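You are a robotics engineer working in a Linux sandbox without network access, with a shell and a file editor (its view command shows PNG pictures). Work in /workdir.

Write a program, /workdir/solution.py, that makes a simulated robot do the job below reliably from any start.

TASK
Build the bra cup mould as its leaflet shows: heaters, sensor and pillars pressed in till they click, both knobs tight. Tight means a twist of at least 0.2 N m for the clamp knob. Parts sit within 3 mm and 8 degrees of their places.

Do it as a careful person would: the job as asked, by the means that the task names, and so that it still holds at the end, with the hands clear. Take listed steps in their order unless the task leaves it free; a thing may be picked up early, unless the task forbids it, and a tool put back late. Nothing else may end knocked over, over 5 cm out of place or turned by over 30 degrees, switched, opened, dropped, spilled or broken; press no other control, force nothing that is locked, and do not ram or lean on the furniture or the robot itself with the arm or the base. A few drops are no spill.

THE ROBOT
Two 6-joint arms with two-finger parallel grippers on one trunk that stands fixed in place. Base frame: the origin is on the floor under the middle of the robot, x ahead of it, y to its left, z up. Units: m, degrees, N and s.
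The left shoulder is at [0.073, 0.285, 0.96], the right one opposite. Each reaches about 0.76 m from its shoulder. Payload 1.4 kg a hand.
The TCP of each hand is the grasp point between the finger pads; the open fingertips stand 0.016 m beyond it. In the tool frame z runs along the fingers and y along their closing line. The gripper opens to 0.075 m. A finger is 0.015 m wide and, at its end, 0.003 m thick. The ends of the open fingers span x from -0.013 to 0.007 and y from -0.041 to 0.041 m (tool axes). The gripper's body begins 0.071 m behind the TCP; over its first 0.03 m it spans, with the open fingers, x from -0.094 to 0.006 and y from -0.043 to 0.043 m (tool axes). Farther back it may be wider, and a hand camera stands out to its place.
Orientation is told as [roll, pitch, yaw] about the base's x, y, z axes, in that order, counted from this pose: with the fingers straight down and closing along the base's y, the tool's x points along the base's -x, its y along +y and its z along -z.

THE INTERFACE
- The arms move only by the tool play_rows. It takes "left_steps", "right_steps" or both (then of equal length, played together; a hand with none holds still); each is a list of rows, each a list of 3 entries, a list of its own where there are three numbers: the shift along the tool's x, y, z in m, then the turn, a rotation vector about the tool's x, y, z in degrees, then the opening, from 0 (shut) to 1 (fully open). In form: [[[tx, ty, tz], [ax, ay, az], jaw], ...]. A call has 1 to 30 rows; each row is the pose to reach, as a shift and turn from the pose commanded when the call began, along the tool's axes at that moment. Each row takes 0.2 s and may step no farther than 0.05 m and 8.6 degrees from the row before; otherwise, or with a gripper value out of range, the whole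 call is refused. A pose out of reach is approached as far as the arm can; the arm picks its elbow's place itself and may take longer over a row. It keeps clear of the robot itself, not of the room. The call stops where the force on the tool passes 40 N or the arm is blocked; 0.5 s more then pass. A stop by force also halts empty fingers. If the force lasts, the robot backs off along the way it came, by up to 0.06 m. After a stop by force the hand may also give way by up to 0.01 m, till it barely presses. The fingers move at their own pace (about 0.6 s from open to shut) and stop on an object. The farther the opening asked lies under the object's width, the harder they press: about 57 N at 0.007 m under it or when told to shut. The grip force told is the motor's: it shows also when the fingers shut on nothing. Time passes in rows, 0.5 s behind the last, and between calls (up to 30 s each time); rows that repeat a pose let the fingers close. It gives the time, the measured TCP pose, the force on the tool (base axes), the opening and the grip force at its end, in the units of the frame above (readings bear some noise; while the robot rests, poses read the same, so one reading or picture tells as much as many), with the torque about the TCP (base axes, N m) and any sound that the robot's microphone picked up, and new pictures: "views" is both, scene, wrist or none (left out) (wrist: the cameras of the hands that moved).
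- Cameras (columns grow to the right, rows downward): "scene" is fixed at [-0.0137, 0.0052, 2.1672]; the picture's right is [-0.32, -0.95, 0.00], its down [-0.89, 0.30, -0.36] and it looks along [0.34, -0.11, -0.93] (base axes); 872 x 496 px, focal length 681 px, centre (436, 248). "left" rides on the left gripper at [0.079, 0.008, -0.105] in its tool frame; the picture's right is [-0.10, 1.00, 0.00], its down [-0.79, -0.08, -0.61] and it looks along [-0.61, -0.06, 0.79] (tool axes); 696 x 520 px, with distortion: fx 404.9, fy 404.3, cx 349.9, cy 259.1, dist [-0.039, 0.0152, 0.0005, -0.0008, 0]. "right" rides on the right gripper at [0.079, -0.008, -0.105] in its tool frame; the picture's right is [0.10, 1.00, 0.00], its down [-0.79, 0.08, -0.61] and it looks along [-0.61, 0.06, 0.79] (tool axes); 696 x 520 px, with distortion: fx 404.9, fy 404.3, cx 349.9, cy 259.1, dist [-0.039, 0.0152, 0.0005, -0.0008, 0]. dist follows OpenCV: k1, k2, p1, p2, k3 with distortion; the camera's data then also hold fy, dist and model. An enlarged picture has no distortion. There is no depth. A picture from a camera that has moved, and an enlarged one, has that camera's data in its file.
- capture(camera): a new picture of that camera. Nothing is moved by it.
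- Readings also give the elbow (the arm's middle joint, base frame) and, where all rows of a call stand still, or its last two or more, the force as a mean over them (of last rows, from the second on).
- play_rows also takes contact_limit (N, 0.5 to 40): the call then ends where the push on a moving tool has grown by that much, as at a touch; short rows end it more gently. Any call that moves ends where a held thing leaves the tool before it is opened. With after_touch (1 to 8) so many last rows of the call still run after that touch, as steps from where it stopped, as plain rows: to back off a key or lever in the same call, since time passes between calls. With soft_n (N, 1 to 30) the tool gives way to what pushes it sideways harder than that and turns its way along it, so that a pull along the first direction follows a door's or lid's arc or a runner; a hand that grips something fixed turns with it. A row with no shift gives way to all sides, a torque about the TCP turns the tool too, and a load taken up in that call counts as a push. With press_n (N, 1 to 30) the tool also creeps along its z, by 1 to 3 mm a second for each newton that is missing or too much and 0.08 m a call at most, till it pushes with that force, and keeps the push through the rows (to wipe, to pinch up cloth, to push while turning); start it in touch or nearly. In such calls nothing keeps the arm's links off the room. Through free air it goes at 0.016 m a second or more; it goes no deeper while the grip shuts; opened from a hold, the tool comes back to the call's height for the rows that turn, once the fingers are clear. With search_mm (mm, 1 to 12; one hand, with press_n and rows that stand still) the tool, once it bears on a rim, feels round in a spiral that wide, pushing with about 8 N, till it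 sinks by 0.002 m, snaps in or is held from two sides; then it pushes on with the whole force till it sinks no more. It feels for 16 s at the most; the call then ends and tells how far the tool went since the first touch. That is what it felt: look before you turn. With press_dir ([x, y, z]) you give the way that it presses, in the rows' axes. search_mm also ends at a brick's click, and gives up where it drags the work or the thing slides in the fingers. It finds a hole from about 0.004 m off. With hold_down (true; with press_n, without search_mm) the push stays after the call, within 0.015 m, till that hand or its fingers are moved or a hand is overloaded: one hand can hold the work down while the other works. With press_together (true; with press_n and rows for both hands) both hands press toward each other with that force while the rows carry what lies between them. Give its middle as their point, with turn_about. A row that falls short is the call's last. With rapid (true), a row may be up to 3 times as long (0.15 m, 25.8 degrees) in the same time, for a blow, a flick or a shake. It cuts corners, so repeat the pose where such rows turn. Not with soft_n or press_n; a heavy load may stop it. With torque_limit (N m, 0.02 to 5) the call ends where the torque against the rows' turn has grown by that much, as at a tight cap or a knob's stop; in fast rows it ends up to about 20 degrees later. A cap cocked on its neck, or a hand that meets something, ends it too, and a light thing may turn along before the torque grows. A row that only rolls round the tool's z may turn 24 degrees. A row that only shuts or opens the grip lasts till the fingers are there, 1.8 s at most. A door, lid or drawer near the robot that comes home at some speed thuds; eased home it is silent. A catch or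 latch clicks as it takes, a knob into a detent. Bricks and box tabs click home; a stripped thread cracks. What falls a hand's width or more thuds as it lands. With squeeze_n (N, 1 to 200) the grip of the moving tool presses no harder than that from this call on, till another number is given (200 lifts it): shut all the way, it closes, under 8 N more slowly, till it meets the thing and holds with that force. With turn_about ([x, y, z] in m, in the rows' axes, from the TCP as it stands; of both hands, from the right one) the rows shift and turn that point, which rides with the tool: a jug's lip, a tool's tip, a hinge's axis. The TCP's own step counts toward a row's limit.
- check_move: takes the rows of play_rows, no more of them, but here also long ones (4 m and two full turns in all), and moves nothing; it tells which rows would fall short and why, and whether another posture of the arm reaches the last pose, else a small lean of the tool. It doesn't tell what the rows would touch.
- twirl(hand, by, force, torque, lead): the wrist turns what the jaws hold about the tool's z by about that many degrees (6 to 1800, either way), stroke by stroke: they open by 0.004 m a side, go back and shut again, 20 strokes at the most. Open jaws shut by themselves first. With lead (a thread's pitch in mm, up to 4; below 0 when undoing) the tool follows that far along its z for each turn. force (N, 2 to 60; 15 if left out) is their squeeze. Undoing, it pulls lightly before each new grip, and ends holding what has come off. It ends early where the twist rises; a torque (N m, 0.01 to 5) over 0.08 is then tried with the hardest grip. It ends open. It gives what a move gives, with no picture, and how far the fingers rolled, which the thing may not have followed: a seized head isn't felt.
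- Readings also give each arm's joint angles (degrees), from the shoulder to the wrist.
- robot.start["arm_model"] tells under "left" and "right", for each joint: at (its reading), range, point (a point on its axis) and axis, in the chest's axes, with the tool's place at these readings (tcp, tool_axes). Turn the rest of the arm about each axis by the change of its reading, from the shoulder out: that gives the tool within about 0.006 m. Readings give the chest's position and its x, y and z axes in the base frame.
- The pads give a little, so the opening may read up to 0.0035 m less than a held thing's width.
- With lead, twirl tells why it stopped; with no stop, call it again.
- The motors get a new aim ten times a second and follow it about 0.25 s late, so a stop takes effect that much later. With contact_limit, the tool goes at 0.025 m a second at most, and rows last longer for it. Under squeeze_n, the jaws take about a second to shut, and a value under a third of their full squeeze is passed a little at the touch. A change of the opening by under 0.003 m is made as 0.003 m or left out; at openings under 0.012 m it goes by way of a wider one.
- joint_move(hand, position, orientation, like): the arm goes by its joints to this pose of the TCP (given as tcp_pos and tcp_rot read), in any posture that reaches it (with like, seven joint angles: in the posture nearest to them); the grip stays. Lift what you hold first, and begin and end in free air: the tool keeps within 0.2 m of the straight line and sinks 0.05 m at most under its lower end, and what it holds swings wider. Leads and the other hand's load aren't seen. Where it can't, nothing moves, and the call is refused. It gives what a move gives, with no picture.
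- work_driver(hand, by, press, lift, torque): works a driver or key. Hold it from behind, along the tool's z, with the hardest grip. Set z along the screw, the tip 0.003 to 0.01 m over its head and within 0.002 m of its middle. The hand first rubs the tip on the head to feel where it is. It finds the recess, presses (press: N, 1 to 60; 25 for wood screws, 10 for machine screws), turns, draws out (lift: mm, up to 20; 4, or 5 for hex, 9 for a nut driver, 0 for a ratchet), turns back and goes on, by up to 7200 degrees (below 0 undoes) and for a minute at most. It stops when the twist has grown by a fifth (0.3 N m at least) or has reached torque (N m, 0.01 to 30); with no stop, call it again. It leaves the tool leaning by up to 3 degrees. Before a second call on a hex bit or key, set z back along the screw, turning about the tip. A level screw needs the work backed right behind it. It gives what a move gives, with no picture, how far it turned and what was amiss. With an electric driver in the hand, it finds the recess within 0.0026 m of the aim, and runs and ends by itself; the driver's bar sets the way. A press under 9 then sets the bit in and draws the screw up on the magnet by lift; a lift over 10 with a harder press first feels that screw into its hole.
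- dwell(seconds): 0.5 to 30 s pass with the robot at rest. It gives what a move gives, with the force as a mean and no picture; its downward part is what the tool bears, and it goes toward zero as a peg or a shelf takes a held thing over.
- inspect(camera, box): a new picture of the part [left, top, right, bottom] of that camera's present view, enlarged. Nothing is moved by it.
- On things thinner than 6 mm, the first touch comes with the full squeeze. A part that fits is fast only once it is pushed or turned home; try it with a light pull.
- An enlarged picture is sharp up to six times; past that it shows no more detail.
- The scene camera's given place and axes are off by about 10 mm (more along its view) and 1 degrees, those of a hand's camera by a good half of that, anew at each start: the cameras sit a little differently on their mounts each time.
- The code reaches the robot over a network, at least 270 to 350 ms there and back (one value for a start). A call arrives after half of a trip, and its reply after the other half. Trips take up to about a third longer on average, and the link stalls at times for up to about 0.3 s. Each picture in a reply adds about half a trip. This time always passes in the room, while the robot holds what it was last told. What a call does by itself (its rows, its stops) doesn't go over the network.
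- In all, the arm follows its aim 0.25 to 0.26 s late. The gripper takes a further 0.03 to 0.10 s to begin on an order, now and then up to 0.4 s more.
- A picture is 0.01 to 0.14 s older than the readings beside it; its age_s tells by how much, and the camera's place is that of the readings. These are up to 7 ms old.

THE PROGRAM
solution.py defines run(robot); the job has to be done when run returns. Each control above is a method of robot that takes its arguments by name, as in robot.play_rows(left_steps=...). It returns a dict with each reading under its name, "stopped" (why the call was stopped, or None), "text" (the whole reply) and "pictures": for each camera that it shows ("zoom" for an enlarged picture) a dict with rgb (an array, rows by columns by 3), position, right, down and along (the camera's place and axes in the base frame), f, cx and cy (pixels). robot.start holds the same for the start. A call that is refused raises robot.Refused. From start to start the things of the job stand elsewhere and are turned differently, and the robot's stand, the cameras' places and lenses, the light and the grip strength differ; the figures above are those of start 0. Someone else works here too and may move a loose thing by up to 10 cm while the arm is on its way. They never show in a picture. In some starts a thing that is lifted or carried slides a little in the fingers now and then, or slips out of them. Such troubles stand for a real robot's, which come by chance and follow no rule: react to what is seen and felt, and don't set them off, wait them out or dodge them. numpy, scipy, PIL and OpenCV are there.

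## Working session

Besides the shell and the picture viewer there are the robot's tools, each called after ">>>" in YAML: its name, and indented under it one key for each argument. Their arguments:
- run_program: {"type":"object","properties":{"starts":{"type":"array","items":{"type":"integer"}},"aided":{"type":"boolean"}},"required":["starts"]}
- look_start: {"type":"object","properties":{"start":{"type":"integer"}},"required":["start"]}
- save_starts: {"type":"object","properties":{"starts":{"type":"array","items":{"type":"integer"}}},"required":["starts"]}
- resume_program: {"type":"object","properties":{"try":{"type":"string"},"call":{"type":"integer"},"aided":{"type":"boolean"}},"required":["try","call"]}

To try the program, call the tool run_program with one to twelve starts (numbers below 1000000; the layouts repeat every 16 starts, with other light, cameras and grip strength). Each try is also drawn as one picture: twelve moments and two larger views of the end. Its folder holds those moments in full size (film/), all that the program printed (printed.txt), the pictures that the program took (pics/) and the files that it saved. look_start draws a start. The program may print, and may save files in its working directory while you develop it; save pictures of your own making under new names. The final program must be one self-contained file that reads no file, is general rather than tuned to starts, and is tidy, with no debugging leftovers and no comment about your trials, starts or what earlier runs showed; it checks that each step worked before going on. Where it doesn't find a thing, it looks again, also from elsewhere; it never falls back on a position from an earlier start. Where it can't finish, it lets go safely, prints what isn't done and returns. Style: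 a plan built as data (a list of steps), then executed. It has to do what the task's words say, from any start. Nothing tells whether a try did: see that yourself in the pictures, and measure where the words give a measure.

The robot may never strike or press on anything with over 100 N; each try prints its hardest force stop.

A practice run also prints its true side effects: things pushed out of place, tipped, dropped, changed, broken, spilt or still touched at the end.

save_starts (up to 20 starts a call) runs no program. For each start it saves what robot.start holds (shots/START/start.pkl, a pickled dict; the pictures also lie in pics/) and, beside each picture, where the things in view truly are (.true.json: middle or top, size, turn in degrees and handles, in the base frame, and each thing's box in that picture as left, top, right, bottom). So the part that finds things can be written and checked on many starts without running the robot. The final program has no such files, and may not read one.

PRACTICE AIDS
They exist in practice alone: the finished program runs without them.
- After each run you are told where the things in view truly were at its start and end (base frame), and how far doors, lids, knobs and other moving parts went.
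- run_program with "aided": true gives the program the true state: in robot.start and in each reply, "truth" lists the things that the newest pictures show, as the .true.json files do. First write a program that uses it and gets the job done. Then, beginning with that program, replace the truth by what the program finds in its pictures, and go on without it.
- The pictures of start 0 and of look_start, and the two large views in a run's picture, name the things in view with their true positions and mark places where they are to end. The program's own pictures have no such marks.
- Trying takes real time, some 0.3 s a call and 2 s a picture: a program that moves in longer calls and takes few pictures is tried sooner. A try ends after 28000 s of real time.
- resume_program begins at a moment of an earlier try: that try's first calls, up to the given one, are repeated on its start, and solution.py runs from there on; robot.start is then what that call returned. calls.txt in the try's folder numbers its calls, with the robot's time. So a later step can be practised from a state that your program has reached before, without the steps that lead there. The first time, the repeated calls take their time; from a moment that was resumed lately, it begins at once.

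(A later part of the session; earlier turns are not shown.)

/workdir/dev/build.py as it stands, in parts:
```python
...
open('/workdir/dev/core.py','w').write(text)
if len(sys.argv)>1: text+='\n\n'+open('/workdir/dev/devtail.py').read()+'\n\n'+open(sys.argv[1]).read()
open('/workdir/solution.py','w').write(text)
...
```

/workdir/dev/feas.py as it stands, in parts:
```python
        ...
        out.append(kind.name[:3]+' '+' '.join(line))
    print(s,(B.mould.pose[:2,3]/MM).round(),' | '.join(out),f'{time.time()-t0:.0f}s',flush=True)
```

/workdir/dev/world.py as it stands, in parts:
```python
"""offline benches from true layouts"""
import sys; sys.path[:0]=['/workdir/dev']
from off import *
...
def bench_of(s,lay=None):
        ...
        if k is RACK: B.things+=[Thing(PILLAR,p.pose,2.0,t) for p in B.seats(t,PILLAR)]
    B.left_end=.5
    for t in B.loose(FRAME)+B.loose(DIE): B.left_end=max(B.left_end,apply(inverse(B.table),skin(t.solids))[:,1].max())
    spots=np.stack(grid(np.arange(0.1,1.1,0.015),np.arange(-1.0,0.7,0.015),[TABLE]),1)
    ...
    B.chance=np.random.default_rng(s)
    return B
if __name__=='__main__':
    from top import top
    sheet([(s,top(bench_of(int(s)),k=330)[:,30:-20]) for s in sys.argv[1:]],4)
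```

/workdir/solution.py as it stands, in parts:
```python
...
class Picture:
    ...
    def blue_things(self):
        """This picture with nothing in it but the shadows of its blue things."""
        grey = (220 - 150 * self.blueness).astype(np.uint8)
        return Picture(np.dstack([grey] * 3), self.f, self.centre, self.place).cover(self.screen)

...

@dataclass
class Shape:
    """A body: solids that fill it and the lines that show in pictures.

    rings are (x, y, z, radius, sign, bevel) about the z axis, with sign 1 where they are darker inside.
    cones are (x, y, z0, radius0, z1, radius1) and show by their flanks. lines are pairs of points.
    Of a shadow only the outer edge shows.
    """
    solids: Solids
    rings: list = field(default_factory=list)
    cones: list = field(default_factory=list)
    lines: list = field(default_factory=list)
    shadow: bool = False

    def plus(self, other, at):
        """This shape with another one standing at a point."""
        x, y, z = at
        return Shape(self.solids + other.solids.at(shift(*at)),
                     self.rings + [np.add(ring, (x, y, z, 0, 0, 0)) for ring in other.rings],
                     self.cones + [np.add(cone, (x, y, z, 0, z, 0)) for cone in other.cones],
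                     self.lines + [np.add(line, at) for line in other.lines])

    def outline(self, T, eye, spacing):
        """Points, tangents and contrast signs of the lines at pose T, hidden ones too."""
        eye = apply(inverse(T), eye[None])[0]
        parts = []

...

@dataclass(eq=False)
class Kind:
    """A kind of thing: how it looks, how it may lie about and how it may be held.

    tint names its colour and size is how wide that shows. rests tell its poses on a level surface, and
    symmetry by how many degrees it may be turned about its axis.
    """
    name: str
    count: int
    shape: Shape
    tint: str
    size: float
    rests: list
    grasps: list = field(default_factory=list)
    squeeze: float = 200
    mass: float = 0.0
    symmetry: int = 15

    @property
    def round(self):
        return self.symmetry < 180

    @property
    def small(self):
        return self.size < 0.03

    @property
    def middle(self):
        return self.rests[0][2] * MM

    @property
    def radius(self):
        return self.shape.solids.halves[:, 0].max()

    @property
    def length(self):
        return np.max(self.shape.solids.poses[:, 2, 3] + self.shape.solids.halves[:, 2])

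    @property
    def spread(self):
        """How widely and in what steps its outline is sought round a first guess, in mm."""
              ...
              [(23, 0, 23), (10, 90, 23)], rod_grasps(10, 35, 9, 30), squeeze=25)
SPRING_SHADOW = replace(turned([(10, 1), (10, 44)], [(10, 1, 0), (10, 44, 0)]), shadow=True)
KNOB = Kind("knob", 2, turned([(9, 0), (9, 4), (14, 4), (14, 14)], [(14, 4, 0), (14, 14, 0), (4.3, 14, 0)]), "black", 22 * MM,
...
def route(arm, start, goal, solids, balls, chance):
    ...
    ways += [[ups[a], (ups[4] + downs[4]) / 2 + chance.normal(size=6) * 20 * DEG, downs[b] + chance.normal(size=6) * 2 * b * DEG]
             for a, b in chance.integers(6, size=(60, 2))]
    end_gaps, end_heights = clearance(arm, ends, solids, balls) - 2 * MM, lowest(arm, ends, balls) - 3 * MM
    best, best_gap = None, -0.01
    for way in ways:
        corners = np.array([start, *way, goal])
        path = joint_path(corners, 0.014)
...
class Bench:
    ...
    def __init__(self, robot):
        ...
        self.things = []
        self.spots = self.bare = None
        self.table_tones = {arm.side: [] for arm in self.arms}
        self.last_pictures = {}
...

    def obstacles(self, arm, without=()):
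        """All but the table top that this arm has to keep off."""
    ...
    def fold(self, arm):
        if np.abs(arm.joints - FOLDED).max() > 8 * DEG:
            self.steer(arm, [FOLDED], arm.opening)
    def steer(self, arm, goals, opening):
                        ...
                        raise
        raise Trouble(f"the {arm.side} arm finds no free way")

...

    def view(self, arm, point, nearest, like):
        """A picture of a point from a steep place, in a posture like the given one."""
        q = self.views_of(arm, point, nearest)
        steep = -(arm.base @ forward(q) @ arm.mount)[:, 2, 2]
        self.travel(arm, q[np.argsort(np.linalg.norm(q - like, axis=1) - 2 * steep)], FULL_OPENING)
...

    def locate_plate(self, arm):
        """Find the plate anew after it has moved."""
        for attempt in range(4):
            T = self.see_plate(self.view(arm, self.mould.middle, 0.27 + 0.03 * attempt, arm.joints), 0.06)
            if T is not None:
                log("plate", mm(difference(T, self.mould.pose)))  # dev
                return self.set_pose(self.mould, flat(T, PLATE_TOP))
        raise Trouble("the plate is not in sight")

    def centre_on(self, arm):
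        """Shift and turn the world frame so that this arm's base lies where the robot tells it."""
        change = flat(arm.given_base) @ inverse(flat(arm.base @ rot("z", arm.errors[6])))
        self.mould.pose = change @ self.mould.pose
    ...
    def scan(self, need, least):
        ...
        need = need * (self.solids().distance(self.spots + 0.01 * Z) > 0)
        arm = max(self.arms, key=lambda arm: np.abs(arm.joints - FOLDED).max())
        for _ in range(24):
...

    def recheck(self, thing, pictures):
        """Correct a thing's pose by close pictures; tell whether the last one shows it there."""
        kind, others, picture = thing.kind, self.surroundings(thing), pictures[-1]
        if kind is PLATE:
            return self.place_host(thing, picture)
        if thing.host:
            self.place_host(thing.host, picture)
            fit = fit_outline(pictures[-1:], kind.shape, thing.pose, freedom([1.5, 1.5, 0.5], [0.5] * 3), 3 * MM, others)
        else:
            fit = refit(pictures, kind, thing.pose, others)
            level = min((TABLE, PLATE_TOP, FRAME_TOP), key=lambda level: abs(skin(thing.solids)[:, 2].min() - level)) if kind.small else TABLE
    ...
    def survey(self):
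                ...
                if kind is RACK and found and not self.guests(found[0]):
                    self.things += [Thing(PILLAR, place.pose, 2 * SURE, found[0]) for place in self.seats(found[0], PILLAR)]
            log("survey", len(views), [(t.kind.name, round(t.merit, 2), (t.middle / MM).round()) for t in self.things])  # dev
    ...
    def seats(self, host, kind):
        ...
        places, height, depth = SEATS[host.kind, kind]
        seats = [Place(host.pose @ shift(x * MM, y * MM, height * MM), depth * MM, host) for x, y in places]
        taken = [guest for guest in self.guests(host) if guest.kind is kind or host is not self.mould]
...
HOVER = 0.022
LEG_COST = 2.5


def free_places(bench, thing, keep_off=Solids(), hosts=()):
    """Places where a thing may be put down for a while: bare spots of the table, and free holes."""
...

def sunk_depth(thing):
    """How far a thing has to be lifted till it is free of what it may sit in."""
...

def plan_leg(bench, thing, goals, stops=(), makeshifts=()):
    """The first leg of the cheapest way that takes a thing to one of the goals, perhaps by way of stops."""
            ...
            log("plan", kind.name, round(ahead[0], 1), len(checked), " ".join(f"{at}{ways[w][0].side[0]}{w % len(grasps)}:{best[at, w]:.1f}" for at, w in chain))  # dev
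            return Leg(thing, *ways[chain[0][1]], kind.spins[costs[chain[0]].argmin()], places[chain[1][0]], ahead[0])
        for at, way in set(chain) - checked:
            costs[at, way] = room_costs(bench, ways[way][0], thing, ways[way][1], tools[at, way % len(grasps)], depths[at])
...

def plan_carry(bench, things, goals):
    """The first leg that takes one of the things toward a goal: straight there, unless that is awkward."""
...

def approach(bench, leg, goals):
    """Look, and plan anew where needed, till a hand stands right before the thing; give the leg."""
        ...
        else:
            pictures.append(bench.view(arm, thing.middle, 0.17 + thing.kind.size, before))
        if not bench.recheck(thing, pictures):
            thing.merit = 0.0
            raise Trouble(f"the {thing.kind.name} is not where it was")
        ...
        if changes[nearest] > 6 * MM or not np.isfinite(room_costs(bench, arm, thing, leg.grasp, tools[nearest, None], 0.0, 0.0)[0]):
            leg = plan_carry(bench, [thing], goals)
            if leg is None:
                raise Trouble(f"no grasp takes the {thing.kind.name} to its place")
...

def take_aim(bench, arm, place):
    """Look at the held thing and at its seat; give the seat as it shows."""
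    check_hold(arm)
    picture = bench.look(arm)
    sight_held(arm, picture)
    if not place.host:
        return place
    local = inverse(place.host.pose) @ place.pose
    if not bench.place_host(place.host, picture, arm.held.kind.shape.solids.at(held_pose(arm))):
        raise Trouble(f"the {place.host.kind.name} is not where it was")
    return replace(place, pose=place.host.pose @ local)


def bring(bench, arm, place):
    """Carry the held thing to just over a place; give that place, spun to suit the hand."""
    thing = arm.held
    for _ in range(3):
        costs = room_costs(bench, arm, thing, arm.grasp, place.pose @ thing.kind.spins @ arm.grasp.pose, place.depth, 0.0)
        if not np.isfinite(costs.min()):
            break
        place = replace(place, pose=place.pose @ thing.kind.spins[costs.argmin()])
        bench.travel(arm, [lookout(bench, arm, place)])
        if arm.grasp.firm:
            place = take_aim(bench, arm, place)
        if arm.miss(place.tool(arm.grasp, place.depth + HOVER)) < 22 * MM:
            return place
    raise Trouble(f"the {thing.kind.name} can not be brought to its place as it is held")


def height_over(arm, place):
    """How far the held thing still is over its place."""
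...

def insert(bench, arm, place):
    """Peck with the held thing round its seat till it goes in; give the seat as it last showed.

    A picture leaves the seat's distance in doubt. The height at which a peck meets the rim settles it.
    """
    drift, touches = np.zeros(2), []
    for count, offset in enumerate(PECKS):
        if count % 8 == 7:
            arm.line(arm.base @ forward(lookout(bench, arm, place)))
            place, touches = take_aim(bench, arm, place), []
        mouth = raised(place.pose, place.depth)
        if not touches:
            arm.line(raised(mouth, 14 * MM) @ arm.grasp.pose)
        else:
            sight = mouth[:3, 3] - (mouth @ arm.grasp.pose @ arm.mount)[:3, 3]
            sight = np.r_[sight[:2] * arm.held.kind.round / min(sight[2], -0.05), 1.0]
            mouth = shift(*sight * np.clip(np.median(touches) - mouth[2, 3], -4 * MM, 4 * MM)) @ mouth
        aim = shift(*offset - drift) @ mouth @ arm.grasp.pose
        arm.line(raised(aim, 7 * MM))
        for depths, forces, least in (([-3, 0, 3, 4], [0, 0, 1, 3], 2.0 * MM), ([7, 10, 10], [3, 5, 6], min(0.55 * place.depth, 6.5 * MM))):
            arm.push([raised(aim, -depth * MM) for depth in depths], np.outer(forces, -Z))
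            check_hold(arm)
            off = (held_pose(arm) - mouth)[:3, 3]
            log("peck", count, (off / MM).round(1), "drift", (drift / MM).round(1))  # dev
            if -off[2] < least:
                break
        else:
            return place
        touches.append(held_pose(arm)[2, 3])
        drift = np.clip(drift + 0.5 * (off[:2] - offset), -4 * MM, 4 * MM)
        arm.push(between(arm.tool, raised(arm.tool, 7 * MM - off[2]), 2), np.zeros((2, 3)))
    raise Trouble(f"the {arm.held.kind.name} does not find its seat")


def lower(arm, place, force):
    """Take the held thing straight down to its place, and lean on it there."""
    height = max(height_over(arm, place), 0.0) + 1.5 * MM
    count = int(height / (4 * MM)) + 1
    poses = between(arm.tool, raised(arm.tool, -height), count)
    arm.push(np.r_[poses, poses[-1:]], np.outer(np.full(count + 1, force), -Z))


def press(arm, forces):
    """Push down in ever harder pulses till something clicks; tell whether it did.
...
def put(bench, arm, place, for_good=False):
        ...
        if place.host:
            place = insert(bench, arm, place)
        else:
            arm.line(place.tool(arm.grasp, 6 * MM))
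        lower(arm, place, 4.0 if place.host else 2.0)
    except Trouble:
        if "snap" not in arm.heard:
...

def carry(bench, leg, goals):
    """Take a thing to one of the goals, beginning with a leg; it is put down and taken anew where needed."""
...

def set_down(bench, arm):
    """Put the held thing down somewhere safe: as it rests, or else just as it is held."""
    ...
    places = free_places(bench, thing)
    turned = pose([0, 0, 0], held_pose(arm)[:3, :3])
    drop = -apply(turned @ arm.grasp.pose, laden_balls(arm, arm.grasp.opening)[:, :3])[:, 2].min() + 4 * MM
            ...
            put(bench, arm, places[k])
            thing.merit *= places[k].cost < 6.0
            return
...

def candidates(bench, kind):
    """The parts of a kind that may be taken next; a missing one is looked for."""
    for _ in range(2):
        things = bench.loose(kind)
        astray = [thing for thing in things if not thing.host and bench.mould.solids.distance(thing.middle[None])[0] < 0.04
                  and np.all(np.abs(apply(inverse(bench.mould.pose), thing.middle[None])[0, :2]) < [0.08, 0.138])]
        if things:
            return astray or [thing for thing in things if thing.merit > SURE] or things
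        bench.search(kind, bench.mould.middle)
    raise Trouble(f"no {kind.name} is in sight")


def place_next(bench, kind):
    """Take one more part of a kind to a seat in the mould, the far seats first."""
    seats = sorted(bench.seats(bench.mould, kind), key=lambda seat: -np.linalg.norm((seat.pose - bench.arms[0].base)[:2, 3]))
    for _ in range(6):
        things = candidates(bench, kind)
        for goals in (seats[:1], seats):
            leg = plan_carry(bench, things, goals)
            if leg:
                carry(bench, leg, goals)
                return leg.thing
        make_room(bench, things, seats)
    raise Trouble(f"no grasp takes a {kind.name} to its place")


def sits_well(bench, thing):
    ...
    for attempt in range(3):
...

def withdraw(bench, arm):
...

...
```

View /workdir/tmp/m.png

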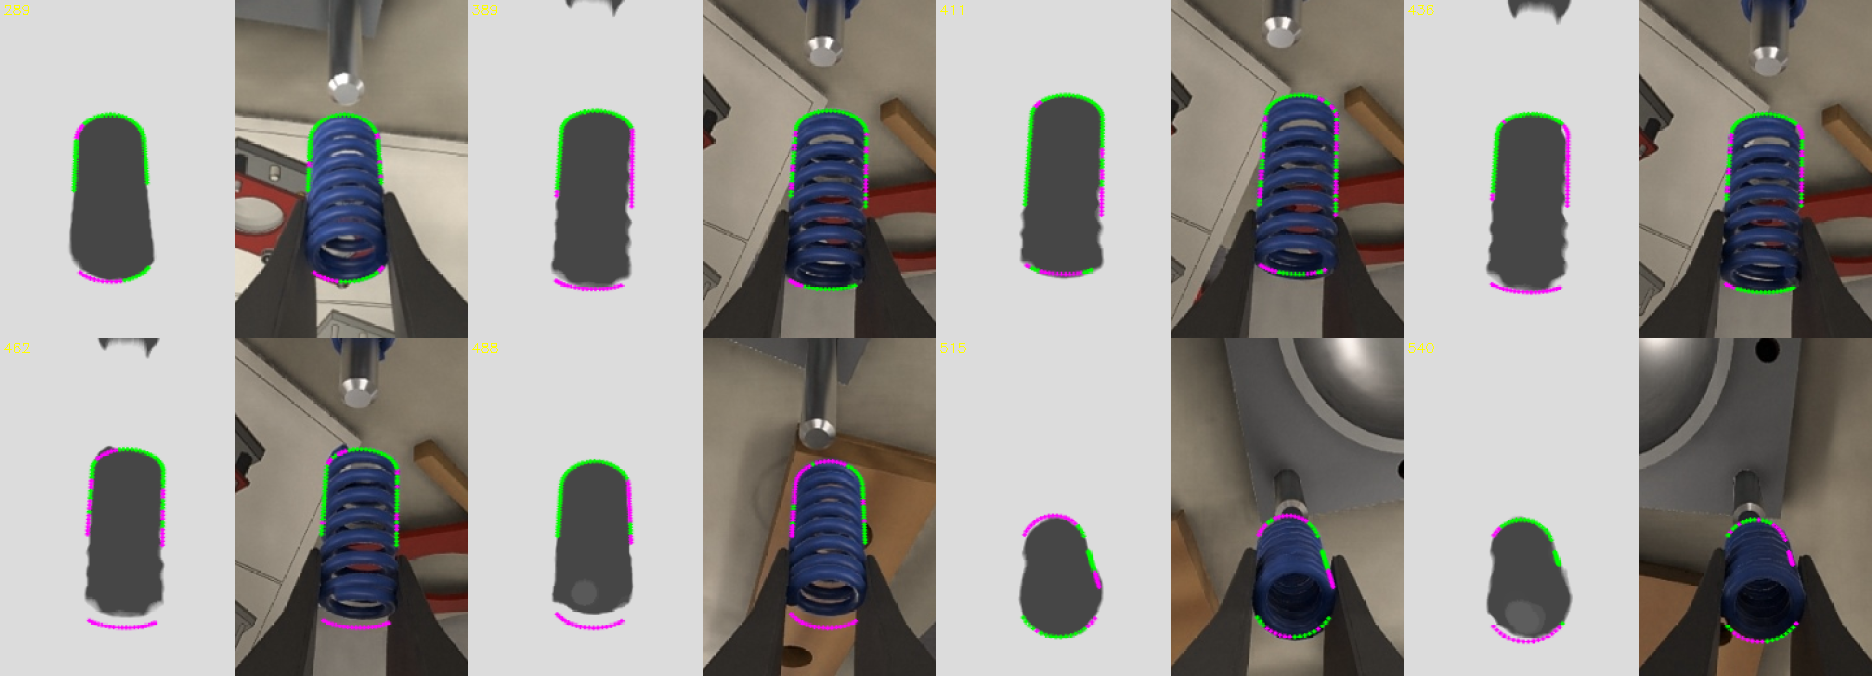

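```bash
cd /workdir && cat > tmp/e1.py <<'EOF'
import sys; sys.path[:0]=['/workdir/dev']
from ed import *
sub('20','''        grey = (220 - 150 * self.blueness).astype(np.uint8)
        return Picture(np.dstack([grey] * 3), self.f, self.centre, self.place).cover(self.screen)''',
'''        grey = cv2.pyrDown(220 - 150 * self.blueness).astype(np.uint8)
        return Picture(np.dstack([grey] * 3), self.f / 2, self.centre / 2, self.place).cover(self.screen)''')
sub('40','turned([(10, 1), (10, 44)], [(10, 1, 0), (10, 44, 0)])','turned([(9.8, 1), (9.8, 44)], [(9.8, 1, 0), (9.8, 44, 0)])')
# --- things and places
cut('45','@dataclass(eq=False)\nclass Thing',None,'''@dataclass(eq=False)
class Thing:
    """A thing on the bench, with the merit of its sighting; it is lost when it is no longer there.

    It may sit in a host; it is placed in its seat of the mould, and then done.
    """
    kind: Kind
    pose: np.ndarray
    merit: float = 0.0
    host: "Thing" = None
    placed: bool = False
    done: bool = False
    lost: bool = False

    @property
    def solids(self):
        return self.kind.shape.solids.at(self.pose)

    @property
    def middle(self):
        return (self.pose @ shift(z=self.kind.middle))[:3, 3]


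@dataclass(eq=False)
class Place:
    """Where a thing may be put, on the table or so deep into a host, and what that costs."""
    local: np.ndarray
    depth: float = 0.0
    host: Thing = None
    cost: float = 0.0

    @property
    def pose(self):
        return self.host.pose @ self.local if self.host else self.local

    def spun(self, spin):
        return replace(self, local=self.local @ spin)

    def tool(self, grasp, height=0.0):
        return raised(self.pose @ grasp.pose, height)
''')
sub('60','Place(host.pose @ shift(x * MM, y * MM, height * MM), depth * MM, host)','Place(shift(x * MM, y * MM, height * MM), depth * MM, host)')
sub('50','chance.integers(6, size=(60, 2))]','chance.integers(6, size=(300, 2))]')
sub('50','''    for way in ways:
        corners =''','''    for count, way in enumerate(ways):
        if count > 100 and best is not None:
            break
        corners =''')
# --- locating hosts
cut('60','    def locate_plate','    def centre_on','')
sub('60','''    def recheck(self, thing, pictures):''','''    def locate(self, host):
        """Find the plate or a rack anew after it has moved."""
        arm, shape = self.nearest_arm(host.middle), self.shape_of(host)
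        others = self.solids([host] + self.guests(host))
        offsets = np.stack(grid(*[np.arange(-0.114, 0.115, 0.006)] * 2, [0.0]), 1)
        poses = flat(host.pose, TABLE + host.kind.rests[0][0] * MM) @ rot("z", np.arange(-42, 43, 3) * DEG)
        with self.supposing(more=[Thing(host.kind, shift(*way, 0.09) @ host.pose) for way in grid_points(0.08)]):
            for attempt in range(4):
                picture = self.view(arm, host.middle, 0.3 + 0.02 * attempt, arm.joints + self.chance.normal(size=6) * attempt)
                fits = [fit_outline([picture], shape, T, slack_of(host.kind), 7 * MM, others)
                        for _, T in search_outline([picture], shape, poses, offsets, 4 * MM, 5)]
                fit = max(fits, key=lambda fit: fit.merit)
                log("locate", host.kind.name, round(fit.support, 2), fit.count, mm(difference(fit.pose, host.pose)))  # dev
                if fit.support > 0.7 - 0.05 * attempt and fit.count > 80:
                    host.lost = False
                    return self.set_pose(host, fit.pose)
        raise Trouble(f"the {host.kind.name} is not in sight")

    def recheck(self, thing, pictures):''')
sub('60','''        with self.supposing(more=[Thing(host.kind, shift(*way, 0.09) @ host.pose) for way in grid_points(0.08)]):
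            for attempt in range(4):
                picture = self.view(arm, host.middle, 0.3 + 0.02 * attempt, arm.joints + self.chance.normal(size=6) * attempt)
                fits = [fit_outline([picture], shape, T, slack_of(host.kind), 7 * MM, others)
                        for _, T in search_outline([picture], shape, poses, offsets, 4 * MM, 5)]
                fit = max(fits, key=lambda fit: fit.merit)
                log("locate", host.kind.name, round(fit.support, 2), fit.count, mm(difference(fit.pose, host.pose)))  # dev
                if fit.support > 0.7 - 0.05 * attempt and fit.count > 80:
                    host.lost = False
                    return self.set_pose(host, fit.pose)
''','''        for attempt in range(4):
            picture = self.view(arm, host.middle, 0.3 + 0.02 * attempt, attempt)
            fits = [fit_outline([picture], shape, T, slack_of(host.kind), 7 * MM, others)
                    for _, T in search_outline([picture], shape, poses, offsets, 4 * MM, 5)]
            fit = max(fits, key=lambda fit: fit.merit)
            log("locate", host.kind.name, round(fit.support, 2), fit.count, mm(difference(fit.pose, host.pose)))  # dev
            if fit.support > 0.7 - 0.05 * attempt and fit.count > 80:
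                host.lost = False
                return self.set_pose(host, fit.pose)
''')
sub('60','''    def view(self, arm, point, nearest, like):
        """A picture of a point from a steep place, in a posture like the given one."""
        q = self.views_of(arm, point, nearest)
''','''    def view(self, arm, point, nearest, whim=0.0, like=None):
        """A picture of a point from a steep place, in a posture like the present or a given one, but for a whim."""
        q = self.views_of(arm, point, nearest)
        like = (arm.joints if like is None else like) + whim * self.chance.normal(size=6)
''')
sub('60','''    def obstacles(self, arm, without=()):''','''    def nearest_arm(self, point):
        """The arm to look at a point with: a near one, and rather the one that is at work."""
        return min(self.arms, key=lambda arm: np.linalg.norm(point - arm.base[:3, 3]) + 0.12 * self.folded(arm))

    def folded(self, arm):
        return np.abs(arm.joints - FOLDED).max() < 8 * DEG

    def obstacles(self, arm, without=()):''')
sub('60','if np.abs(arm.joints - FOLDED).max() > 8 * DEG:','if not self.folded(arm):')
sub('60','arm = max(self.arms, key=lambda arm: np.abs(arm.joints - FOLDED).max())','arm = min(self.arms, key=self.folded)')
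sub('60','''        if kind is PLATE:
            return self.place_host(thing, picture)
        if thing.host:
            self.place_host(thing.host, picture)
''','''        if thing.host:
            if not self.place_host(thing.host, picture) and len(pictures) == 1:
                thing.host.lost = True
                raise Trouble(f"the {thing.host.kind.name} is not where it was")
''')
sub('60','''        self.spots = self.bare = None
''','''        self.spots = self.bare = self.rack_home = None
''')
sub('60','''                    self.things += [Thing(PILLAR''','''                    self.rack_home = found[0].pose
                    self.things += [Thing(PILLAR''')
# --- planning
cut('70','def free_places','def sunk_depth','''def zone_gaps(solids, zone):
    """How far each ball of a zone is from some solids."""
    return solids.distance(zone[:, :3]) - zone[:, 3]


def within_reach(bench, spots):
    """Which spots of the table lie near an arm, and not behind the plate or the rack."""
    walls = sum((rack.solids for rack in bench.loose(RACK)), bench.mould.solids)
    eyes = [np.r_[arm.base[:2, 3], TABLE + 0.01] for arm in bench.arms]
    return np.any([(np.linalg.norm(spots - eye, axis=1) < 0.58) & ~walls.hide(spots + 0.01 * Z, eye) for eye in eyes], 0)


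def free_places(bench, thing, keep_off=NO_ZONE, hosts=()):
    """Places where a thing may be put down for a while: bare spots of the table, and free holes."""
    kind, spots, rest = thing.kind, bench.spots, thing.kind.rests[0]
    others, low = bench.solids([thing]), keep_off[keep_off[:, 2] - keep_off[:, 3] < TABLE + 0.06]
    flawed = (bench.bare <= 0) & (thing.solids.distance(spots) > 0.025)
    gaps = np.min([others.distance(spots + 0.012 * Z, 0.1), others.distance(spots + 0.05 * Z, 0.1),
                   cKDTree(low[:, :2]).query(spots[:, :2])[0] - 0.005,
                   cKDTree(spots[flawed & (bench.on_table(spots, 0.02) | kind.round)]).query(spots)[0] + 0.015], 0)
    middles = spots[bench.on_table(spots, 0.033) & ~flawed & within_reach(bench, spots) & (gaps > 0.02)]
    headings = np.arange(0, 360 if kind.round else 180, 30 if rest[1] else 360 if kind.round else 10) * DEG
    poses = shift(*middles.T)[:, None] @ rot("z", headings)
    hull = np.unique(np.round(apply(rest_pose(*rest), skin(kind.shape.solids, 0.03))[:, :2], 2), axis=0)
    room = gaps[cKDTree(spots).query(apply(poses, np.c_[hull, np.zeros(len(hull))]))[1]].min(2)
    room[room <= 0.012] = 0
    places = []
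    while room.size and room.max() > 0.012:
        best = np.minimum(room, 0.06).mean(1).argmax()
        for T, gap in zip(poses[best], room[best]):
            may_roll_off = rest[1] and not bench.on_table(apply(T, np.outer([-0.1, 0.1], Y))).all()
            if gap > 0.012:
                places.append(Place(T @ rest_pose(*rest), cost=2 * np.exp(-gap / 0.02) + 1.5 * may_roll_off + 4 * (kind is PILLAR)))
        room[np.linalg.norm(middles - middles[best], axis=1) < 0.1 - 0.3 * kind.size] = 0
    for host in [*bench.loose(RACK), *bench.loose(DIE_RACK), *hosts]:
        if (host.kind, kind) in SEATS:
            places += [replace(seat, cost=0.8) for seat in bench.seats(host, kind)
                       if np.all(zone_gaps(kind.shape.solids.at(seat.pose), keep_off) > 5 * MM)]
    return places


''')
sub('70','LEG_COST = 2.5\n','LEG_COST = 2.5\nNO_ZONE = np.zeros((0, 4))\n')
cut('70','@dataclass\nclass Leg','def plan_leg','''@dataclass
class Leg:
    """The first carry on a thing's way to one of some goals.

    stands tell the whole way: for each taking and each putting the arm, the grasp and the place.
    """
    thing: Thing
    goals: list
    stands: list
    spin: np.ndarray
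    cost: float

    def __post_init__(self):
        self.arm, self.grasp, self.place = self.stands[1]
        self.last = len(self.stands) == 2

    def zones(self):
        """For each stand, balls that fill the room which the hand and the thing need there."""
        for number, (arm, grasp, place) in enumerate(self.stands):
            balls = hand_balls(arm, grasp.opening)
            load = skin(self.thing.kind.shape.solids.at(place.pose)) if number else np.zeros((0, 3))
            yield np.vstack([np.c_[apply(T, balls[:, :3]), balls[:, 3]] for T in stations(place.tool(grasp), place.depth)]
                            + [np.c_[load, np.zeros(len(load))]])


''')
sub('70','''            return Leg(thing, *ways[chain[0][1]], kind.spins[costs[chain[0]].argmin()], places[chain[1][0]], ahead[0])
''','''            spins = [kind.spins[costs[link].argmin()] for link in chain]
            stands = [(*ways[way], places[at].spun(spin)) for (at, way), spin in zip(chain, spins)]
            return Leg(thing, goals, stands, spins[0], ahead[0])
''')
open(path('70'),'a').write('''

def cheapest(legs):
    return min(filter(None, legs), key=lambda leg: leg.cost, default=None)


def plan_carry(bench, things, goals):
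    """The first leg that takes one of the things toward a goal: straight there, unless that is awkward."""
    leg = cheapest(plan_leg(bench, thing, goals) for thing in things if goals)
    if goals and (leg is None or leg.cost > 2 * LEG_COST + 1.5):
        hosts = [bench.mould] if goals[0].host is bench.mould and things[0].kind in SNAPS else []
        stops = {thing: free_places(bench, thing, hosts=hosts) for thing in things}
        leg = cheapest(plan_leg(bench, thing, goals, stops[thing]) for thing in things)
        if leg is None:
            leg = cheapest(plan_leg(bench, thing, goals, stops[thing], makeshift_grasps(bench, thing))
                           for thing in things if thing.kind.small and not thing.host)
    return leg
''')
# --- handling
cut('80','def plan_carry','def approach','')
sub('80','def approach(bench, leg, goals):','def approach(bench, leg):')
sub('80','0.17 + thing.kind.size, before))','0.17 + thing.kind.size, like=before))')
sub('80','leg = plan_carry(bench, [thing], goals)\n            if leg is None:','leg = plan_carry(bench, [thing], leg.goals)\n            if leg is None:')
sub('80','thing.merit = 0.0','thing.lost = True')
cut('80','def take_aim','def height_over','''def take_aim(bench, arm, place):
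    """Look at the held thing and at its seat."""
    check_hold(arm)
    picture = bench.look(arm)
    sight_held(arm, picture)
    if place.host and not bench.place_host(place.host, picture, arm.held.kind.shape.solids.at(held_pose(arm))):
        place.host.lost = True
        raise Trouble(f"the {place.host.kind.name} is not where it was")


def bring(bench, arm, place):
    """Carry the held thing to just over a place; give that place, spun to suit the hand."""
    thing = arm.held
    for attempt in range(4):
        costs = room_costs(bench, arm, thing, arm.grasp, place.pose @ thing.kind.spins @ arm.grasp.pose, place.depth, 0.0)
        if attempt and np.isfinite(costs[0]) and arm.miss(place.tool(arm.grasp, place.depth + HOVER)) < 22 * MM:
            return place
        if not np.isfinite(costs.min()):
            break
        place = place.spun(thing.kind.spins[costs.argmin()])
        bench.travel(arm, [lookout(bench, arm, place)])
        if arm.grasp.firm:
            take_aim(bench, arm, place)
    raise Trouble(f"the {thing.kind.name} can not be brought to its place as it is held")


''')
cut('80','def insert','def press(','''def insert(bench, arm, place):
    """Peck with the held thing round its seat till it goes in.

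    A picture leaves the seat's distance in doubt. The height at which a peck meets the rim settles it.
    """
    drift, touches = np.zeros(2), []
    for count, offset in enumerate(PECKS):
        if count % 8 == 7:
            arm.line(arm.base @ forward(lookout(bench, arm, place)))
            take_aim(bench, arm, place)
        mouth = raised(place.pose, place.depth)
        if count % 8 == 7 or not count:
            arm.line(raised(mouth, 14 * MM) @ arm.grasp.pose)
        if touches:
            sight = mouth[:3, 3] - (mouth @ arm.grasp.pose @ arm.mount)[:3, 3]
            sight = np.r_[sight[:2] * 0.7 * arm.held.kind.round / min(sight[2], -0.05), 1.0]
            mouth = shift(*sight * np.clip(np.percentile(touches[-6:], 70) - mouth[2, 3], -3 * MM, 3 * MM)) @ mouth
        aim = shift(*offset - drift) @ mouth @ arm.grasp.pose
        arm.line(raised(aim, 7 * MM), learn=not count)
        for depths, forces, least in (([-3, 0, 3, 4], [0, 0, 1, 3], 2.0 * MM), ([7, 10, 10], [4, 7, 8], min(0.55 * place.depth, 4.3 * MM))):
            arm.push([raised(aim, -depth * MM) for depth in depths], np.outer(forces, -Z))
            check_hold(arm)
            off = (held_pose(arm) - mouth)[:3, 3]
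            log("peck", count, (off / MM).round(1), "drift", (drift / MM).round(1))  # dev
            if -off[2] < least:
                break
        else:
            return
        touches.append(held_pose(arm)[2, 3])
        drift = np.clip(drift + (off[:2] - offset) / min(count + 3, 6), -4 * MM, 4 * MM)
        arm.push(between(arm.tool, raised(arm.tool, 7 * MM - off[2]), 2), np.zeros((2, 3)))
    raise Trouble(f"the {arm.held.kind.name} does not find its seat")


def lower(arm, place, force):
    """Take the held thing straight down to its place, and lean on it there."""
    height = max(height_over(arm, place), 0.0) + 1.5 * MM
    count = int(height / (4 * MM)) + 1
    poses = between(arm.tool, raised(arm.tool, -height), count)
    arm.push(np.r_[poses, poses[-1:]], np.outer(np.full(count + 1, force), -Z))


def lay(arm, place):
    """Take the held thing down to the table without leaning on it, for that would set it rolling."""
    arm.line(place.tool(arm.grasp, 8 * MM))
    for _ in range(3):
        arm.line(raised(arm.tool, 0.5 * MM - height_over(arm, place)), 0.004, learn=False)
        if height_over(arm, place) < 2.5 * MM:
            break


''')
sub('80','''            place = insert(bench, arm, place)
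        else:
            arm.line(place.tool(arm.grasp, 6 * MM))
        lower(arm, place, 4.0 if place.host else 2.0)
''','''            insert(bench, arm, place)
            lower(arm, place, 4.0)
        else:
            lay(arm, place)
''')
cut('80','def carry','def set_down','''def carry(bench, leg):
    """Do a first leg, or a better one once the thing shows plainly; tell whether it ended at a goal."""
    leg = approach(bench, leg)
    seize(leg)
    lift(leg.arm)
    put(bench, leg.arm, leg.place, leg.last)
    return leg.last or leg.thing.done


''')
sub('80','thing.merit *= places[k].cost < 6.0','thing.lost = k >= resting')
sub('80','''    turned = pose([0, 0, 0]''','''    resting = len(places)
    turned = pose([0, 0, 0]''')
open('/workdir/dev/src/82_room.py','w').write('''# ------------------------------------------------------------------ making room


def move(bench, things, choices, keep_off=NO_ZONE, depth=0):
    """Take one of the things to a goal, by way of stops and making room where needed; give that thing.

    choices gives lists of goals, the best list first.
    """
    for _ in range(12):
        leg = next(filter(None, (plan_carry(bench, things, goals) for goals in choices())), None)
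        if leg is None and depth < 3:
            leg = make_room(bench, things, choices, keep_off, depth)
        elif leg is None:
            break
        if leg:
            things = [leg.thing]
            if carry(bench, leg):
                return leg.thing
    raise Trouble(f"the {things[0].kind.name} does not get to its place")


def move_aside(bench, thing, keep_off=NO_ZONE, depth=0):
    move(bench, [thing], lambda: [free_places(bench, thing, keep_off)], keep_off, depth)


def make_room(bench, things, choices, keep_off, depth):
    """Shift one thing that bars the way, a small one rather than a large one; where none does, give the leg."""
    parts = [thing for thing in bench.things if thing.kind in PARTS and not (thing.placed or thing.done)]
    small, racks = [part for part in parts if part.kind.small], bench.loose(RACK)
    for movable in (small, small + racks, parts + racks):
        legs = []
        for thing in things:
            with bench.supposing([other for other in movable if other not in (thing, thing.host)]):
                legs.append(plan_carry(bench, [thing], choices()[-1]))
        leg = cheapest(legs)
        if leg:
            break
    else:
        raise Trouble(f"no grasp takes a {things[0].kind.name} to its place")
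    zones, others = list(leg.zones()), [other for other in movable if other not in (leg.thing, leg.thing.host)]
    keep_off = np.vstack([keep_off, *zones])
    for zone in zones:
        gaps = {other: zone_gaps(other.solids, zone).min() for other in others}
        log("room", leg.thing.kind.name, {o.kind.name + str(k): round(g / MM) for k, (o, g) in enumerate(gaps.items()) if g < 6 * MM})  # dev
        if any(gaps.get(rack, 1.0) < 2 * MM for rack in racks):
            return shift_rack(bench, racks[0], zone, keep_off, depth)
        if min(gaps.values(), default=1.0) < 2 * MM:
            return move_aside(bench, min(gaps, key=gaps.get), keep_off, depth + 1)
    return leg


def dragged(T, point, way):
    """The pose in which the rack ends when a point of it is led along a way."""
    for step in [way / 8] * 8:
        lever = (point - T[:3, 3]) * [1, 1, 0]
        T = shift(*point + step) @ rot("z", np.cross(lever, step)[2] / (0.07 ** 2 + lever @ lever)) @ shift(*-point) @ T
        point = point + step
    return T


def shift_rack(bench, rack, zone, keep_off, depth):
    """Drag the rack out of a zone by one of its pillars, so little that it stays at its place."""
    small = [thing for thing in bench.things if thing.kind.small and not thing.host]
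    fixed, hull = bench.solids([rack, *bench.guests(rack), *small]), skin(RACK.shape.solids, 0.012)
    least = min(fixed.distance(apply(rack.pose, hull)).min(), 4 * MM)
    options = []
    for pillar in bench.guests(rack):
        for heading, length in itertools.product(np.arange(0, 360, 30) * DEG, (0.02, 0.032, 0.045, 0.06, 0.075)):
            way = length * np.array([np.cos(heading), np.sin(heading), 0])
            T = dragged(rack.pose, pillar.middle, way)
            off, sweep = difference(T, bench.rack_home), apply(between(rack.pose, T, 3), hull).reshape(-1, 3)
            if (pillar.kind is PILLAR and np.linalg.norm(off[:2]) < 0.038 and abs(off[5]) < 20 * DEG
                    and fixed.distance(sweep).min() >= least):
                gap = min(zone_gaps(RACK.shape.solids.at(T), zone).min(), 0.015)
                swept = [thing for thing in small if thing.solids.distance(sweep).min()
                         < min(6 * MM, thing.solids.distance(apply(rack.pose, hull)).min() - MM)]
                options.append((gap - 0.003 * len(swept) - 0.05 * length, gap, pillar, way, swept, sweep))
    for _, gap, pillar, way, swept, sweep in sorted(options, key=lambda option: -option[0])[:12]:
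        with bench.supposing(set(bench.guests(rack)) - {pillar}):
            arrives = plan_leg(bench, pillar, [Place(raised(shift(*way) @ pillar.pose, 0.0))])
        leg = arrives and plan_leg(bench, pillar, [Place(pillar.pose)])
        if leg and gap > zone_gaps(rack.solids, zone).min() + MM:
            log("drag", (way / MM).round(), "gap", round(gap / MM, 1), "swept", len(swept))  # dev
            for thing in swept:
                move_aside(bench, thing, np.r_[keep_off, np.c_[sweep, np.zeros(len(sweep))]], depth + 1)
            return drag(bench, leg, way)
    raise Trouble("the rack can not be shifted out of the way")


def drag(bench, leg, way):
    """Lead a pillar along a way while it stands in the rack, and look where the rack has got to."""
    leg = approach(bench, leg)
    arm, rack, start = leg.arm, leg.thing.host, leg.thing.middle
    seize(leg)
    rack.lost, tool = True, arm.tool
    try:
        poses = between(tool, shift(*way) @ tool, int(np.linalg.norm(way) / 0.004))
        arm.push(poses, np.outer(np.ones(len(poses)), 3 * unit(way)))
    finally:
        bench.set_pose(rack, dragged(rack.pose, start, (arm.tool - tool)[:3, 3] * [1, 1, 0]))
        release(bench, arm, Place(inverse(rack.pose) @ leg.thing.pose, host=rack))
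    bench.locate(rack)


def fetch_strays(bench):
    """Fetch the parts that no hand would get at any more once their turn has come."""
    built = []
    for kind in PARTS:
        built += [Thing(kind, seat.pose) for seat in bench.seats(bench.mould, kind)]
        for thing in bench.loose(kind) if kind.small else ():
            with bench.supposing([other for other in bench.things if other.kind.small and other is not thing and not other.done], built):
                easy = (thing.host or any(np.isfinite(room_costs(bench, arm, thing, grasp, thing.pose @ kind.spins @ grasp.pose, 0.0, 5 * MM).min())
                                          for arm in bench.arms for grasp in kind.grasps) or len(makeshift_grasps(bench, thing)) > 10)
            if not easy and thing.merit > SURE:
                log("stray", kind.name, (thing.middle / MM).round())  # dev
                move_aside(bench, thing)
''')
# --- plan
cut('90','def candidates','def withdraw','''def candidates(bench, kind):
    """The parts of a kind that may be taken next, first those on the plate; a missing one is looked for."""
    for _ in range(2):
        things = bench.loose(kind)
        astray = [thing for thing in things if np.all(np.abs(apply(inverse(bench.mould.pose), thing.middle[None])[0, :2]) < [0.08, 0.138])]
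        if things:
            return astray or [thing for thing in things if thing.merit > SURE] or things
        bench.search(kind, bench.mould.middle)
    raise Trouble(f"no {kind.name} is in sight")


def seat_choices(bench, kind):
    """The free seats of a kind in the mould: the farthest alone, then all."""
    seats = sorted(bench.seats(bench.mould, kind), key=lambda seat: -np.linalg.norm((seat.pose - bench.arms[0].base)[:2, 3]))
    return [seats[:1], seats][:len(seats)]


def shows_seated(bench, thing, picture):
    """Whether a picture shows a part in its seat; where it shows a little off, that is noted."""
    with bench.supposing([thing]):
        seat = inverse(bench.mould.pose) @ thing.pose
        bench.place_host(bench.mould, picture, thing.solids)
    thing.pose, others = bench.mould.pose @ seat, bench.solids([thing])
    if thing.kind is SPRING:
        points = apply(thing.pose, np.outer(np.linspace(0.006, 0.04, 12), Z)) + 0.009 * unit((picture.eye - thing.middle) * [1, 1, 0])
        pixels = picture.project(points)
        pixels = pixels[picture.sees(pixels) & ~(others + picture.screen).hide(points, picture.eye)]
        log("sits", "spring", len(pixels), picture.sample(picture.blueness, pixels[None]).mean() if len(pixels) else 0)  # dev
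        return len(pixels) > 4 and picture.sample(picture.blueness, pixels[None]).mean() > 0.5
    twists = freedom([1, 1, 4], [1, 1, 0.1]) if thing.kind.small else freedom([2, 2, 3], [3, 3, 1])
    fit = fit_outline([picture], thing.kind.shape, thing.pose, twists, 5 * MM, others)
    off = (fit.pose - thing.pose)[:3, :] @ [0, 0, thing.kind.length / 2, 1]
    tilt = angle_between(fit.pose[:3, 2], thing.pose[:3, 2])
    log("sits", thing.kind.name, round(fit.support, 2), fit.count, (off / MM).round(1), round(tilt / DEG, 1))  # dev
    return (fit.support > 0.5 and fit.count > 12 and np.linalg.norm(off[:2]) < 3 * MM and off[2] < (7 if thing.kind.small else 3) * MM
            and tilt < (2 if thing.kind is FRAME else 5) * DEG)


def sits_well(bench, thing):
    """Look whether a part sits in its seat: from where the hand is, then from elsewhere."""
    arm = bench.nearest_arm(thing.middle)
    for attempt in range(4):
        near = not attempt and not bench.folded(arm) and thing.kind is not FRAME
        picture = bench.look(arm) if near else bench.view(arm, thing.middle, 0.14 + thing.kind.size + 0.03 * attempt, attempt / 2)
        if shows_seated(bench, thing, picture):
            return True
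    return False


def fit_part(bench, kind, count):
    """Fit parts of a kind to the mould till so many are done."""
    while bench.fitted(kind) < count:
        thing = next((thing for thing in bench.loose(kind) if thing.placed), None)
        thing = thing or move(bench, candidates(bench, kind), lambda: seat_choices(bench, kind))
        if thing.done:
            continue
        if not sits_well(bench, thing):
            thing.placed, thing.host, thing.lost = False, None, True
            raise Trouble(f"the {kind.name} is not in its seat")
        thing.done = press_home(bench, thing) if kind in SNAPS else tighten(bench, thing) if kind is KNOB else True
        if not thing.done:
            thing.placed = bench.chance.random() < 0.5
            raise Trouble(f"the {kind.name} is not home")
    if count == kind.count:
        bench.things = [thing for thing in bench.things if thing not in bench.loose(kind)]


''')
sub('90','arm.held.pose, arm.held.merit, arm.held = flat(held_pose(arm), TABLE), 0.0, None','arm.held.pose, arm.held.lost, arm.held = flat(held_pose(arm), TABLE), True, None')
cut('90','    for thing in [thing for thing in bench.things if thing.merit == 0','def fold_arms','''    for thing in [thing for thing in bench.things if thing.lost]:
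        if thing.kind not in PARTS:
            bench.locate(thing)
            continue
        bench.things.remove(thing)
        if bench.missing(thing.kind) > 0:
            bench.search(thing.kind, thing.middle)


''')
sub('90','''        *(Step(f"fit''','''        Step("fetch the parts that lie out of the way", fetch_strays),
        *(Step(f"fit''')
sub('dev/devtail.py','''    return B

def note''','''    if not hasattr(B, 'rack_home'):
        B.rack_home = B.loose(RACK)[0].pose if B.loose(RACK) else None
        for t in B.things:
            if t.kind.small and not t.host: t.pose = rested(t.kind, t.pose)
    return B

def note''')
sub('dev/world.py','B.left_end=.5\n','B.left_end=.5; B.rack_home=B.loose(RACK)[0].pose\n')
EOF
python3 tmp/e1.py; dev/x.sh 19; python3 -m pyflakes solution.py 2>&1 | head
cat > dev/sim.py <<'EOF'
"""offline planning run: things are teleported, but routes and views are planned"""
import sys; sys.path[:0]=['/workdir/dev']
from world import *
import solution as S
OUT=[]
def goto(B,arm,qs,opening):
    for q in qs[:6]:
        if route(arm,arm.joints,q,B.obstacles(arm),laden_balls(arm,opening),B.chance) is not None:
            for _ in range(3): arm.motors=arm.motors+q-arm.joints; arm.command=arm.motors.copy()
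            return
    raise Trouble('no free way')
def steer(B,arm,goals,opening): goto(B,arm,goals,opening); arm.opening=arm.width=opening
def to(arm,T): q=arm.reach(T); arm.motors=q.copy(); arm.command=q.copy()
ROUTES=True
def fake_carry(B,leg):
    t,arm=leg.thing,leg.arm; tool=t.pose@leg.spin@leg.grasp.pose
    if ROUTES:
        B.view(arm,t.middle,0.17+t.kind.size,like=arm.reach(tool@BACK)); B.travel(arm,[arm.reach(tool@BACK)],leg.grasp.opening)
        to(arm,raised(tool,sunk_depth(t)+HOVER)); arm.held,arm.grasp,arm.width=t,leg.grasp,leg.grasp.width; arm.opening=0.0
        try: B.travel(arm,[lookout(B,arm,leg.place)])
        finally: arm.held=None
        to(arm,leg.place.tool(leg.grasp)@BACK); arm.width=arm.opening=leg.grasp.opening
    t.pose,t.host=leg.place.pose,leg.place.host
    if leg.last and t.host is B.mould: t.done=True
    w={None:'t',PLATE:'P' if t.done else 'p',RACK:'r',DIE_RACK:'d'}[t.host and t.host.kind]
    OUT.append(f"{t.kind.name[:2]}{arm.side[0] if leg.grasp.firm else arm.side[0].upper()}>{w}"+(f'({leg.cost:.0f})' if leg.cost>5.5 and leg.last or leg.cost>11 else ''))
    if t.kind is KNOB and t.done: OUT.append(f'[{len(plan_strokes(B,t)[2])}]')
    return leg.last
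def fake_drag(B,leg,way):
    r=leg.thing.host; B.set_pose(r,dragged(r.pose,leg.thing.middle,way)); OUT.append(f'DRAG{(way[:2]/MM).round()}')
S.carry=fake_carry; S.drag=fake_drag; Bench.steer=steer; Bench.look=lambda *a:None; S.recover=lambda B:None
def note(B,step,e): OUT.append(f'!![{step.name}: {e}]'); dump(B,f'/workdir/tmp/fail{B.name}.pkl')
S.note_trouble=note; S.print=lambda *a:None
def random_layout(seed):
    g=np.random.default_rng(seed); L=LAY[seed%16]; things=[(k,T) for k,T in L['things'] if not k.small]; B=bench_of(seed,dict(L,things=things))
    for k in (HEATER,SENSOR,SPRING,KNOB):
        for _ in range(k.count):
            for _ in range(999):
                o=LAY[g.integers(16)]; c=[T for kk,T in o['things'] if kk.small]; p=(L['plate']@inverse(o['plate'])@c[g.integers(len(c))])[:3,3]+g.normal(size=3)*.03
                t=Thing(k,shift(*p[:2],TABLE)@rot('z',g.uniform(0,7))@rest_pose(*k.rests[0]))
                if B.on_table(p[None],.02)[0] and min(np.linalg.norm(t.middle[:2]-a.base[:2,3]) for a in B.arms)<.705 and (B.solids()+box((0,.3),(-.21,.21),(0,.1)).at(L['leaflet'])).distance(skin(t.solids)).min()>.008: break
            B.things.append(t); things.append((k,t.pose))
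    return dict(L,things=things)
def play(s):
    OUT.clear(); B=bench_of(s,random_layout(s) if s>=16 else None); B.name=s; t0=time.time(); ok=True
    for step in PLAN[2:]:
        if not S.attempt(B,replace(step,tries=2)): ok=False; break
    o=' '.join(OUT)
    import re
    print(s,'ok' if ok else 'FAIL',len([x for x in OUT if '>' in x]),'legs',f'{time.time()-t0:.0f}s',re.sub(r'\b(pi|di|sp)[rl]>P ','',o+' '),flush=True)
if __name__=='__main__':
    if 'v' in sys.argv: S.log=print
    if 'q' in sys.argv: ROUTES=False
    for s in sys.argv[1:]:
        if s.isdigit(): play(int(s))
EOF
(timeout 560 python3 dev/sim.py 6 0 1 2 3 4 5 7 > tmp/o1.txt 2>&1 & timeout 560 python3 dev/sim.py 8 9 10 11 12 13 14 15 > tmp/o2.txt 2>&1; wait); cat tmp/o1.txt tmp/o2.txt
```

```text
2488 lines
built
python3.13: No module named pyflakes
6 ok 22 legs 48s hel>t hel>P her>P(7) hel>t hel>P heR>t(11) her>P seR>t ser>P dil>P(7) frl>P knr>P [24] knr>P [24] 
0 ok 27 legs 58s DRAG[-28.  16.] pir>t(9) heR>t(9) her>t heR>t(8) seR>t(7) her>P(8) her>p her>P her>t her>P her>t her>P(7) ser>t ser>P frr>P knr>P [24] knr>P [24] 
1 ok 24 legs 35s hel>t(11) hel>P(6) her>t her>P(7) her>t her>P(6) heR>t her>P ser>P pir>p spR>t frl>P knl>P [10] knr>P [24] 
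2 ok 24 legs 37s her>r(14) her>P(7) her>t her>P(6) her>t her>P(6) her>t her>P ser>P(6) pir>P(6) pir>P(6) pir>P(6) pir>P(6) knr>t frl>t frr>P knr>P [13] knr>P [24] 
3 ok 25 legs 84s knr>t DRAG[-45.   0.] heR>t(6) her>t her>P(6) her>t(11) her>P(7) heR>t hel>P heR>t(11) her>P ser>t ser>P frl>P knr>P [22] knr>P [24] 
4 ok 23 legs 27s hel>t hel>P(7) her>t her>P(6) her>t hel>P her>t her>P ser>t ser>P(6) pir>P(7) frl>P knr>P [5] knr>P [24] 
5 FAIL 18 legs 41s her>P(6) her>t her>P(7) her>t hel>P her>t(11) her>P(6) ser>t ser>P !![fit spring 4 of 4: the rack can not be shifted out of the way] !![fit spring 4 of 4: the rack can not be shifted out of the way] 
7 ok 23 legs 40s knr>t hel>P her>p her>P her>t her>P(6) heR>t her>P seR>t ser>P frl>P knr>P [24] knr>P [24] 
8 ok 25 legs 46s knl>t her>t hel>P her>P(6) heR>t(13) hel>P pir>t(9) pir>t(8) heR>t(12) her>P(6) sel>P pir>p frl>P knl>P [23] knl>P [24] 
9 ok 26 legs 39s DRAG[-39. -23.] pir>t(9) heR>t her>p(12) her>P(6) her>t her>P(6) her>P her>t her>P ser>t ser>P(6) pir>P(6) spr>P(7) spR>t frl>t frr>P knr>P [14] knr>P [24] 
10 ok 25 legs 51s her>t her>P her>t(12) her>r her>P heR>t(12) hel>P(6) heR>t(12) her>P(6) ser>t(12) ser>t ser>P frl>P knr>P [24] knr>P [24] 
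11 ok 23 legs 42s her>t hel>P her>t her>P(6) heR>t(13) hel>P heR>t her>P ser>t ser>P pir>P(6) frl>P knr>P [19] knr>P [24] 
12 ok 25 legs 58s pir>t(10) DRAG[-45.   0.] heR>t(6) her>t hel>P(6) her>t her>P(6) her>t hel>P her>t her>P ser>t sel>P(6) frl>P knr>P [23] knr>P [24] 
13 ok 22 legs 51s hel>P(7) her>t her>P(6) her>t hel>P her>t her>P seR>t ser>P frl>P knr>P [24] knr>P [24] 
14 FAIL 13 legs 21s her>t(11) hel>P(6) her>t her>P(6) hel>P her>t her>P ser>P(7) pir>P(7) !![fit die 2 of 2: no grasp takes a die to its place] !![fit die 2 of 2: no grasp takes a die to its place] 
15 ok 25 legs 108s DRAG[-16. -28.] pir>t(8) seR>t(7) her>t hel>P her>t her>P heR>t hel>P heR>t her>P ser>t ser>P frl>P knr>P [24] knl>P [24] 
```

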